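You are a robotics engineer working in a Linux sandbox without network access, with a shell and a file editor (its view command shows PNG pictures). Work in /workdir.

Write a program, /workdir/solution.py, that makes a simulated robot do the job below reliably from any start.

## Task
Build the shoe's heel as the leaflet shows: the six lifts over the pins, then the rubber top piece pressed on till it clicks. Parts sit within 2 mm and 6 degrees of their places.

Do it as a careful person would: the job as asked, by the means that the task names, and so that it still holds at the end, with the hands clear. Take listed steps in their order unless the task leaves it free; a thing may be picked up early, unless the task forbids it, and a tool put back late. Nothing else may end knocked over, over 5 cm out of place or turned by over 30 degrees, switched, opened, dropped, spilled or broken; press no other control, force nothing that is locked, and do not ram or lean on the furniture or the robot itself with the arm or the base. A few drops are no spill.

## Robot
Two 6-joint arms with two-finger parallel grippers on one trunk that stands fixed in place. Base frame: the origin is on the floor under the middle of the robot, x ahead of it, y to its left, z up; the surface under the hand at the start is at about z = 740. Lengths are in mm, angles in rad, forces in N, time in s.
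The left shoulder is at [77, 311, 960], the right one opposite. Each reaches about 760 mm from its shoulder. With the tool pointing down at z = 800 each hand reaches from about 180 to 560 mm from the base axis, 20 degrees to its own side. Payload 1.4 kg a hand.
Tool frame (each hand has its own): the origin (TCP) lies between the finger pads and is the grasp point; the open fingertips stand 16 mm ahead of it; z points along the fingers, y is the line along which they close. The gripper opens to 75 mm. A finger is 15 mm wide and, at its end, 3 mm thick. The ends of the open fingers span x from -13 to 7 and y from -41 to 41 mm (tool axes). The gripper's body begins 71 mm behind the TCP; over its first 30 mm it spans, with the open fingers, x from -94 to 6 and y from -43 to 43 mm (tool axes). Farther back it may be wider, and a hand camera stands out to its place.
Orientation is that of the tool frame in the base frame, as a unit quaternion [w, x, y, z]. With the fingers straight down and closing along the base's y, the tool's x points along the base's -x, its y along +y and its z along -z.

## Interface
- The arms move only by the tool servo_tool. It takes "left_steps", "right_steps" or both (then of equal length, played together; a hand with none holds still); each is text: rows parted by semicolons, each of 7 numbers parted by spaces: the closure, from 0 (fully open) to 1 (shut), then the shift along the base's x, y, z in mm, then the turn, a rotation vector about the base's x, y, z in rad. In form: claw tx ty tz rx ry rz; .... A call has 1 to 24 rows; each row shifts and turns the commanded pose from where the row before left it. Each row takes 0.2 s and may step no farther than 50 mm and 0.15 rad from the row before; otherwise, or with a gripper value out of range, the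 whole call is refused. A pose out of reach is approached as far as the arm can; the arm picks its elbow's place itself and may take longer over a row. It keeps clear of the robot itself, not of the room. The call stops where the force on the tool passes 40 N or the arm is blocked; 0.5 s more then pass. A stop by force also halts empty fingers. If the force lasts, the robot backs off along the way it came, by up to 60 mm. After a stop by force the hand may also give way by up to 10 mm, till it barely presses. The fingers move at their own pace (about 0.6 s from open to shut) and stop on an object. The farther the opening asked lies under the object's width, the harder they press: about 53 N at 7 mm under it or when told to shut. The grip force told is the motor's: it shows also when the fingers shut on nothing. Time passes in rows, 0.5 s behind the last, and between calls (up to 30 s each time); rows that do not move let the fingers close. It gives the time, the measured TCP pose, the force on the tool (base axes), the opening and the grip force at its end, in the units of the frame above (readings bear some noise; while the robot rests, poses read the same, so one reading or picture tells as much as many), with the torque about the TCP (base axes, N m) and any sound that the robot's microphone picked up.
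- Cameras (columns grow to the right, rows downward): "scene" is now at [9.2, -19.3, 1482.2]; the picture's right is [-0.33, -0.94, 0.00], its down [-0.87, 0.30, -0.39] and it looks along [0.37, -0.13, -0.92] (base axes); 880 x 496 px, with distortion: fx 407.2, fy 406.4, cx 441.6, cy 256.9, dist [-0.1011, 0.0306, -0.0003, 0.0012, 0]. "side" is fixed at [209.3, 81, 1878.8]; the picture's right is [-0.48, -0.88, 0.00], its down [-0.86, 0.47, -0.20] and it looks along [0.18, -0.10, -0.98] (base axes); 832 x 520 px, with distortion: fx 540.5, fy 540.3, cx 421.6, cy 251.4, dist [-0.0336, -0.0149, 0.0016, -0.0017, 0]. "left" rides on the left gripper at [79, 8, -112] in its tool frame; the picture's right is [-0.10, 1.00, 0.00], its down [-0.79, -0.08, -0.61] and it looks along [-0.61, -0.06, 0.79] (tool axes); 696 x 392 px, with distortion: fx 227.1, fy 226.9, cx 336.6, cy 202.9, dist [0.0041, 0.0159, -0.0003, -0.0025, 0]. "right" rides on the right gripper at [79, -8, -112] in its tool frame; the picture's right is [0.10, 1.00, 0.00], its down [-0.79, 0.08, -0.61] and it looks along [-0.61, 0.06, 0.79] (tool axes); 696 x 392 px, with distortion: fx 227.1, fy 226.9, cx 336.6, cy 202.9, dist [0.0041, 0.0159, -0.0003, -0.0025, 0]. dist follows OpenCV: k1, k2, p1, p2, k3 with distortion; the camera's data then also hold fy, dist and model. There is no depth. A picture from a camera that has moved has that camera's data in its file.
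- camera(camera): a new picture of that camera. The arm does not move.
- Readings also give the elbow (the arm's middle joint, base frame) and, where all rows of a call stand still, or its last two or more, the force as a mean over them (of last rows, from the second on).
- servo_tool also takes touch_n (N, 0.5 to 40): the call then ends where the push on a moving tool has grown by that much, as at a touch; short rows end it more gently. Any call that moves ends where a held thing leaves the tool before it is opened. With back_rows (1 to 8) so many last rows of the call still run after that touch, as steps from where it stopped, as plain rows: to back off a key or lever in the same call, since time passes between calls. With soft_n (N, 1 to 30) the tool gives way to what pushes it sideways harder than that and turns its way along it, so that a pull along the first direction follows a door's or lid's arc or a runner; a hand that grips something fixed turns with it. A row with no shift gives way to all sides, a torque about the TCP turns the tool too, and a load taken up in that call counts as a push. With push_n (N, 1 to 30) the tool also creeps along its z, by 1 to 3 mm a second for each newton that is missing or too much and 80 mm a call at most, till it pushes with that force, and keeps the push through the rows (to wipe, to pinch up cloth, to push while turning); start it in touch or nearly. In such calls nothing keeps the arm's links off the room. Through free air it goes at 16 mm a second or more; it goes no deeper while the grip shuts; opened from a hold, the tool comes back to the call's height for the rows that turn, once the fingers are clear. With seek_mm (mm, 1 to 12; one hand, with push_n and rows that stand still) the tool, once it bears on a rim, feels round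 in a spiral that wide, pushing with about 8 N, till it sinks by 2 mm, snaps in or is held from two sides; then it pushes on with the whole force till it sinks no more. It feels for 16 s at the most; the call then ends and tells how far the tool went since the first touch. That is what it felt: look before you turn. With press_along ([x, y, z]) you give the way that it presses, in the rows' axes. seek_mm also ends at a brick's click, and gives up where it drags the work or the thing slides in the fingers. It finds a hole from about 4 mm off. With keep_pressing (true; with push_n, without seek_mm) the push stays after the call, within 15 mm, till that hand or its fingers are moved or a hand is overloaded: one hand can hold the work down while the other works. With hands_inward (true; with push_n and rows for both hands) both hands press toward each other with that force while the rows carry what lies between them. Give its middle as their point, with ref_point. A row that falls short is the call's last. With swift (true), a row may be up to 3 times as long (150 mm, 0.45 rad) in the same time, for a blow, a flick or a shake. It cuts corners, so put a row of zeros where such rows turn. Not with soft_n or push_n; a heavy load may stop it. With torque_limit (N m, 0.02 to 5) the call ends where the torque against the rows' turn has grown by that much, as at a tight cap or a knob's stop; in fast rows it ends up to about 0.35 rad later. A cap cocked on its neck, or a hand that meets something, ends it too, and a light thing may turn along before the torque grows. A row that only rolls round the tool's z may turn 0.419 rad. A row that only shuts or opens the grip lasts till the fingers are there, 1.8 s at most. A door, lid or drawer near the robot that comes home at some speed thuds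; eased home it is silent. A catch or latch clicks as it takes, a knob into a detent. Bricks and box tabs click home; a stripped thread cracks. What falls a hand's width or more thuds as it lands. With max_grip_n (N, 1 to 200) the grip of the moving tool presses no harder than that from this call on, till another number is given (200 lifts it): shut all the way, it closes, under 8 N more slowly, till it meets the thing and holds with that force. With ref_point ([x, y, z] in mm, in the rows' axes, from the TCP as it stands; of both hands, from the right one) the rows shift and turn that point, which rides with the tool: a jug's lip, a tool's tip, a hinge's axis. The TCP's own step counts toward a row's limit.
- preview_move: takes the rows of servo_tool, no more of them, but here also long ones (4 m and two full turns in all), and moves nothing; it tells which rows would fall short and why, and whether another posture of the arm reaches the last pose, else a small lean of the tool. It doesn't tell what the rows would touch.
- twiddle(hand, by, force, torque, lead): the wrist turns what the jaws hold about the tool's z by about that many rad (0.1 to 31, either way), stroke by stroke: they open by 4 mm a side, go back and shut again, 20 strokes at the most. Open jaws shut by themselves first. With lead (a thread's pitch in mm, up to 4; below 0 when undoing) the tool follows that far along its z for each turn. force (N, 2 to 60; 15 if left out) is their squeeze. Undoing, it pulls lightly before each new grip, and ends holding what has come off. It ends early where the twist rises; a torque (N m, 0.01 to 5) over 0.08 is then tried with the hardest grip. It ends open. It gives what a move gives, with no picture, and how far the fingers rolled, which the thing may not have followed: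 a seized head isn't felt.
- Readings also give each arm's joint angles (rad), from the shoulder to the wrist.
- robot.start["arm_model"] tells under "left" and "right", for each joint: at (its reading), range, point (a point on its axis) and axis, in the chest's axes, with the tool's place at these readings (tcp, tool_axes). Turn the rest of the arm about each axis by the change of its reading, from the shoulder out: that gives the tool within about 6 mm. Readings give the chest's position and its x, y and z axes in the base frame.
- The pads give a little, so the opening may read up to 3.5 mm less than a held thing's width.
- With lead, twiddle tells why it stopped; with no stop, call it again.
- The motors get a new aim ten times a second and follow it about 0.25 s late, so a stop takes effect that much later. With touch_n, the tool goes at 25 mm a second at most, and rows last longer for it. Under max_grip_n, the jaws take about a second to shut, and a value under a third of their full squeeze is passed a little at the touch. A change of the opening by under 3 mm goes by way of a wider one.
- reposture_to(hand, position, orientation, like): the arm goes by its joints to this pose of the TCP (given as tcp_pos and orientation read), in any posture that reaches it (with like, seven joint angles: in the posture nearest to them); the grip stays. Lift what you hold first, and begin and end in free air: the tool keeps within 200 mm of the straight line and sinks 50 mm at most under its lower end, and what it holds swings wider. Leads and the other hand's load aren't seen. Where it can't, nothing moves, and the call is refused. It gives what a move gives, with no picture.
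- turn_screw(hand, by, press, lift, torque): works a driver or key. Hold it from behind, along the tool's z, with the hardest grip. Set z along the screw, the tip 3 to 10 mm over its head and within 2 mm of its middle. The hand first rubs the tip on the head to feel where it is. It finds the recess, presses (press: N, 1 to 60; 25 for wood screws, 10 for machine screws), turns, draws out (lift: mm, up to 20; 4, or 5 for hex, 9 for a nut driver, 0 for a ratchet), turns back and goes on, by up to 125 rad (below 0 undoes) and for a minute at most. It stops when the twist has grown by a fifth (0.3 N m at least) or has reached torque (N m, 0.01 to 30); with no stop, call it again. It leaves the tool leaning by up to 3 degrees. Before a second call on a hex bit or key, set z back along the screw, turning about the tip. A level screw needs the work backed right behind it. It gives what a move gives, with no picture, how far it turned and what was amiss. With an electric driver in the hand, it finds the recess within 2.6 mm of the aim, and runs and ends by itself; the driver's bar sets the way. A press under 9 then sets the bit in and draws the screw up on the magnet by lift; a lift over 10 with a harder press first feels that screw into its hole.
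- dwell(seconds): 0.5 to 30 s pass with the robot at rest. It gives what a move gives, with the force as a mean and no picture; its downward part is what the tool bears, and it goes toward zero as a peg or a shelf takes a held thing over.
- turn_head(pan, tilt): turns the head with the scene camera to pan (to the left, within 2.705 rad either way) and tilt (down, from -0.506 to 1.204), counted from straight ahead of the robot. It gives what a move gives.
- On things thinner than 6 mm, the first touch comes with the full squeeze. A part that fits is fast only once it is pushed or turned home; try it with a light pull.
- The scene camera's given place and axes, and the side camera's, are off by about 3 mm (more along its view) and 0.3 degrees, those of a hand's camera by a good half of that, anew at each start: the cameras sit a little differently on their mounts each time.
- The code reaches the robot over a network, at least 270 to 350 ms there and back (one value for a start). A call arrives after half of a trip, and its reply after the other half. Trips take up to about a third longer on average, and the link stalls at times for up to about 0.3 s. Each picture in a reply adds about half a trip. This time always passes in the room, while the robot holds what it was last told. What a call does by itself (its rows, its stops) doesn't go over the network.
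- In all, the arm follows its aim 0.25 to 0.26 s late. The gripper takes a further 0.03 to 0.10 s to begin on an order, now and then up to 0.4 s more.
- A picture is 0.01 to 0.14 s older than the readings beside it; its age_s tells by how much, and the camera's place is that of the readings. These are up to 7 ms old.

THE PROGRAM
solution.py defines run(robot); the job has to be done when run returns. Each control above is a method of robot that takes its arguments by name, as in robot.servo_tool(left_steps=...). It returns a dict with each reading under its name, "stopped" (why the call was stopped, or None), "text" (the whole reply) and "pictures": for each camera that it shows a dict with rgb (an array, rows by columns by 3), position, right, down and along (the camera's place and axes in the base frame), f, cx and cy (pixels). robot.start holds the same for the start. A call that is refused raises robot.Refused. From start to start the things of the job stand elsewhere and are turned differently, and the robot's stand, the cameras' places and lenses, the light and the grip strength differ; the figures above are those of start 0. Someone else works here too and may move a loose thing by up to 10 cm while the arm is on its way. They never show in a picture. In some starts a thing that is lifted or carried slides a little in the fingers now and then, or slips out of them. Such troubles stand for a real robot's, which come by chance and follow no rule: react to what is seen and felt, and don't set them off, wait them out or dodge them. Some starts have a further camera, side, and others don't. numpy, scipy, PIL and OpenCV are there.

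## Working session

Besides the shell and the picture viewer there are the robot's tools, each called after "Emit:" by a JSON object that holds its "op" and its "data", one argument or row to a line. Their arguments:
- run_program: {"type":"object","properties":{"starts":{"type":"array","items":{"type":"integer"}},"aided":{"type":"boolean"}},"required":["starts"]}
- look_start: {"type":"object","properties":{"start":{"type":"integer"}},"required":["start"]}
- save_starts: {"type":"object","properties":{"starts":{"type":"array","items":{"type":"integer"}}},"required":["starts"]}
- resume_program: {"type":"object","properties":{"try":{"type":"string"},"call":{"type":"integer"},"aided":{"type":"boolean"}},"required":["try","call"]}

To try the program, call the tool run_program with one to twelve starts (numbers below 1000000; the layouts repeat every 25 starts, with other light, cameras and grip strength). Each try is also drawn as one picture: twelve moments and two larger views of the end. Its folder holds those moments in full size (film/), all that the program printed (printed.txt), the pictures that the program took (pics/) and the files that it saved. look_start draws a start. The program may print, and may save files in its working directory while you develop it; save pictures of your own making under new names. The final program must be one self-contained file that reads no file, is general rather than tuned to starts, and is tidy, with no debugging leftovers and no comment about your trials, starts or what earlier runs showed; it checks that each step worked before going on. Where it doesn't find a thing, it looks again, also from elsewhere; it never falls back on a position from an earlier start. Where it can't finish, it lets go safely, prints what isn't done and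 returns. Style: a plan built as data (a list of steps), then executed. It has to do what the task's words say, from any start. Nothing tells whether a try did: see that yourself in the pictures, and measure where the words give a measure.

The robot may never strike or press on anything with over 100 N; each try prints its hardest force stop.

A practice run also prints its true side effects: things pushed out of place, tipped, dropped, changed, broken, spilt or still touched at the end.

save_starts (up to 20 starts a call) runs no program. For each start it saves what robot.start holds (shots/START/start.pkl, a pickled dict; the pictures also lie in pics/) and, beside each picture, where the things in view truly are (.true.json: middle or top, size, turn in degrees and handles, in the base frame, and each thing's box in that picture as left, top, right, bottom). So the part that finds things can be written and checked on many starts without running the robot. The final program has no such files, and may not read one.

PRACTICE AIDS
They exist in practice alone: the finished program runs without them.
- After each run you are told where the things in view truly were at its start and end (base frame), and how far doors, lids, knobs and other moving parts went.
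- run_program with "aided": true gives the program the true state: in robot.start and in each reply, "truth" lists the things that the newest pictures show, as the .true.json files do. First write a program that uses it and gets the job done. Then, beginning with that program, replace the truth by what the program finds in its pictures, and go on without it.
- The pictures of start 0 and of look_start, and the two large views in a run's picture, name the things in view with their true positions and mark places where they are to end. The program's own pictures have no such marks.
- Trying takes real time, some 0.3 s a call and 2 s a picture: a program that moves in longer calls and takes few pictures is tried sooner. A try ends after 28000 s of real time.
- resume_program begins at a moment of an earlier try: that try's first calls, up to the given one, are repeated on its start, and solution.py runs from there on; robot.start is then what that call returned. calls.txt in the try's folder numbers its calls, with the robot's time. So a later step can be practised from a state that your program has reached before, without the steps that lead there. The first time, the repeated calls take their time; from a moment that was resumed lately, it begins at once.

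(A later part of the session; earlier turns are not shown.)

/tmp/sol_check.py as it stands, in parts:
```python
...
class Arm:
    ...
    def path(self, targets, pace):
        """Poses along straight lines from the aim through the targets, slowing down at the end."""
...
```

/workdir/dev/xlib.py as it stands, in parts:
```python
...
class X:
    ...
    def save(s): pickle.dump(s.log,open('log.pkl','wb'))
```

View /workdir/tmp/final_heels.png

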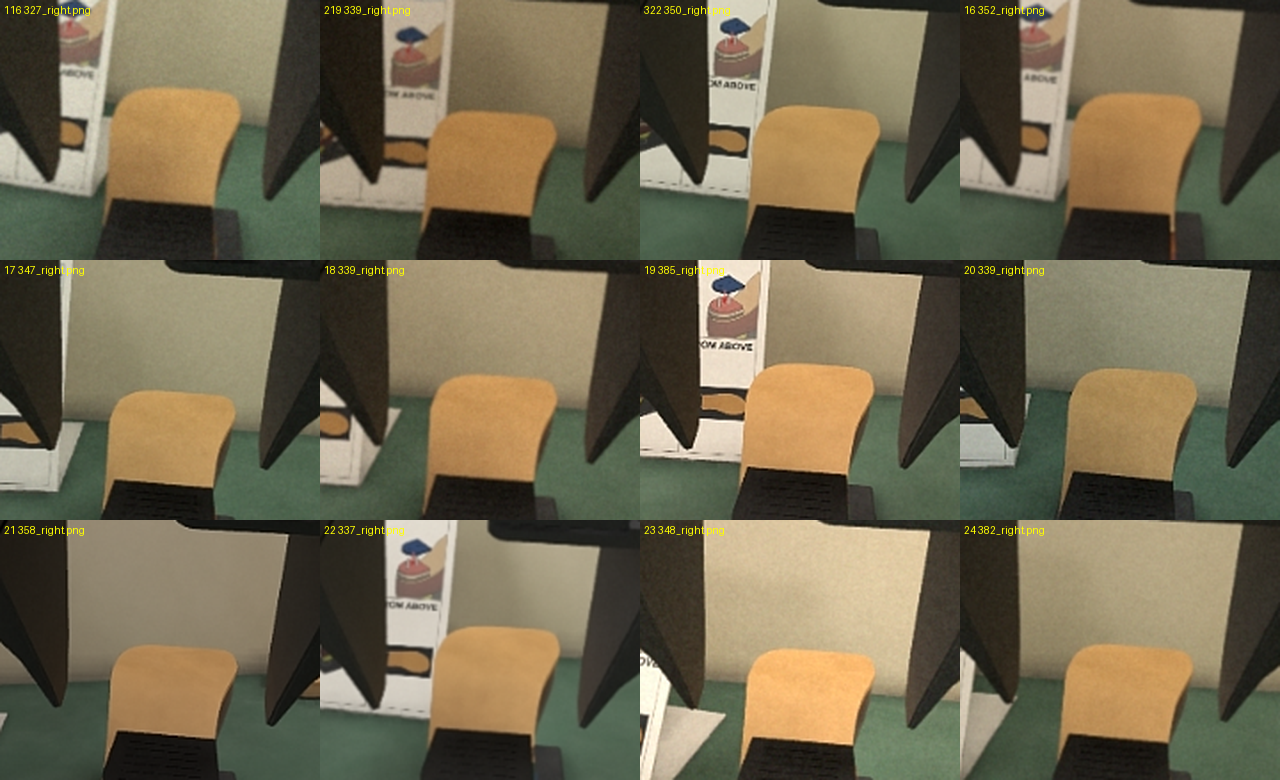

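```bash
cd /workdir; python3 - <<'E'
import glob, os
from PIL import Image, ImageDraw
starts=[116,219,322,16,17,18,19,20,21,22,23,24]
W,H=320,260
sheet=Image.new("RGB",(4*W,3*H))
for i,s in enumerate(starts):
    p=sorted(glob.glob(f"runs/021_start{s}/pics/*_right.png"))[-1]
    im=Image.open(p).convert("RGB").rotate(180)
    c=im.crop((260,205,460,367)).resize((W,H),Image.LANCZOS)
    ImageDraw.Draw(c).text((4,4),f"{s} {os.path.basename(p)}",fill=(255,255,0))
    sheet.paste(c,((i%4)*W,(i//4)*H))
sheet.save("tmp/final_heels.png")
pairs={24:("011","034"),322:("011","031"),18:("073","085"),19:("186","197")}
W,H=600,300
sheet=Image.new("RGB",(2*W,4*H))
for r,(s,ns) in enumerate(pairs.items()):
    for c,n in enumerate(ns):
        im=Image.open(f"runs/021_start{s}/pics/{n}_scene.png").convert("RGB")
        t=im.crop((250,170,650,370)).resize((W,H),Image.LANCZOS)
        ImageDraw.Draw(t).text((4,4),f"{s} {n}",fill=(255,255,0))
        sheet.paste(t,(c*W,r*H))
sheet.save("tmp/final_setbacks.png")
E
```

```text
(no output)
```

View /workdir/tmp/final_heels.png

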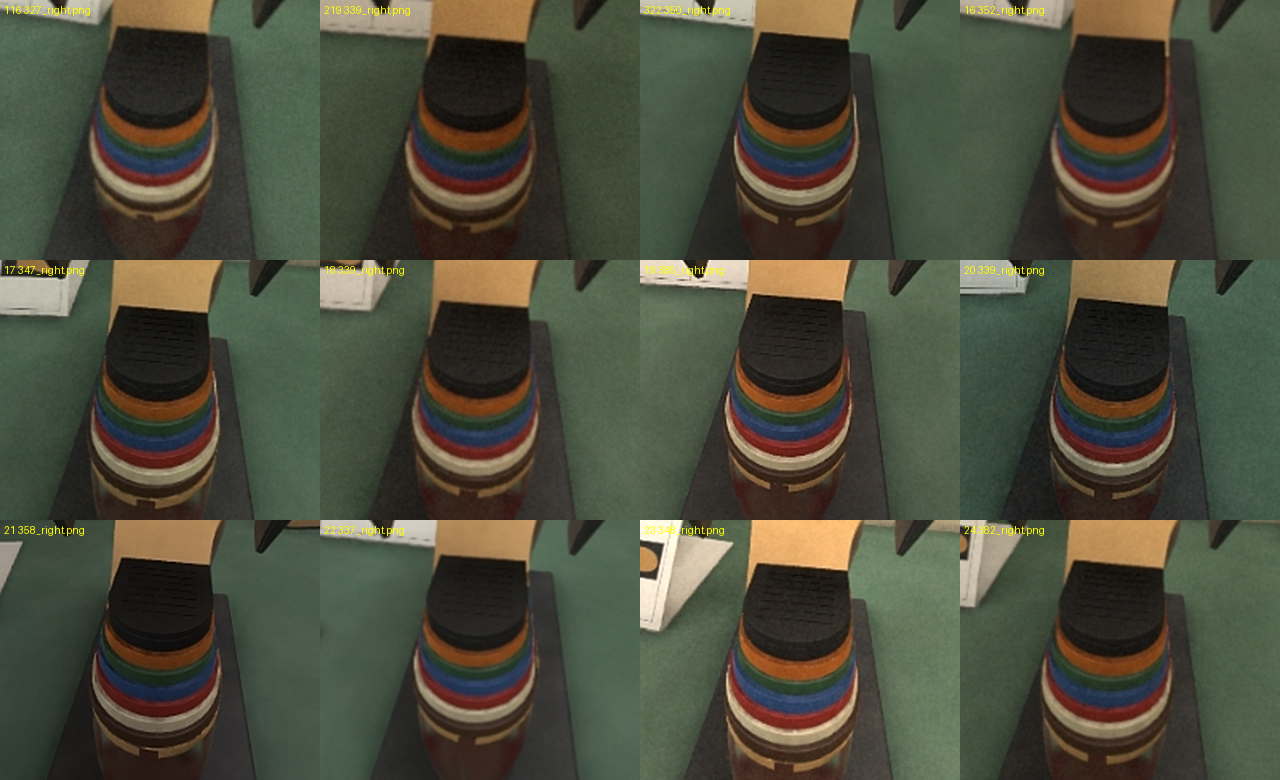

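View /workdir/tmp/final_setbacks.png

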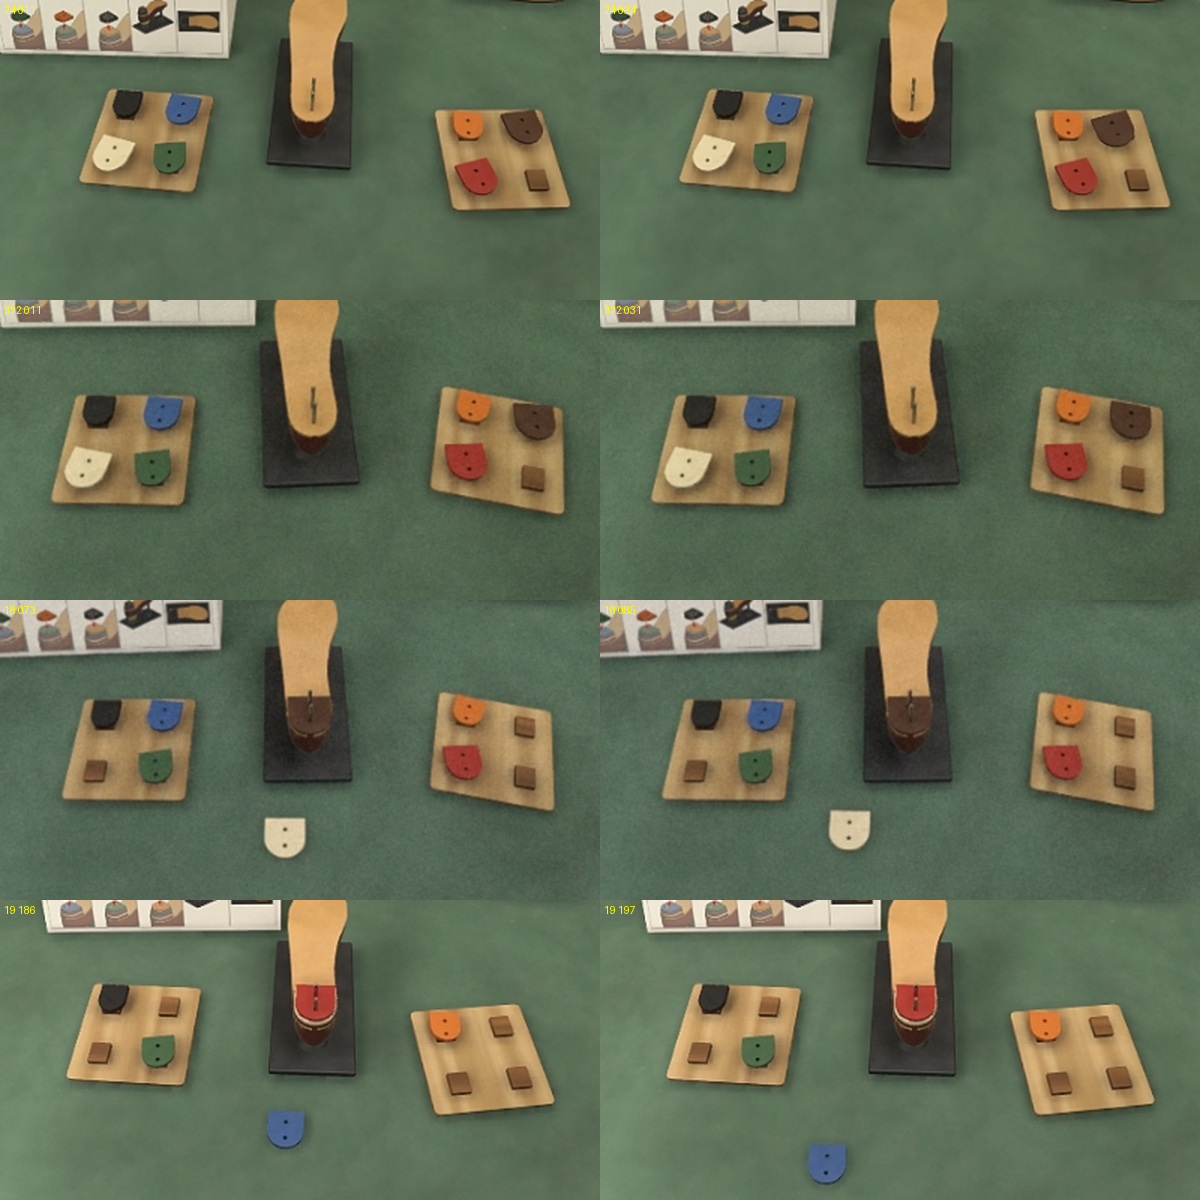

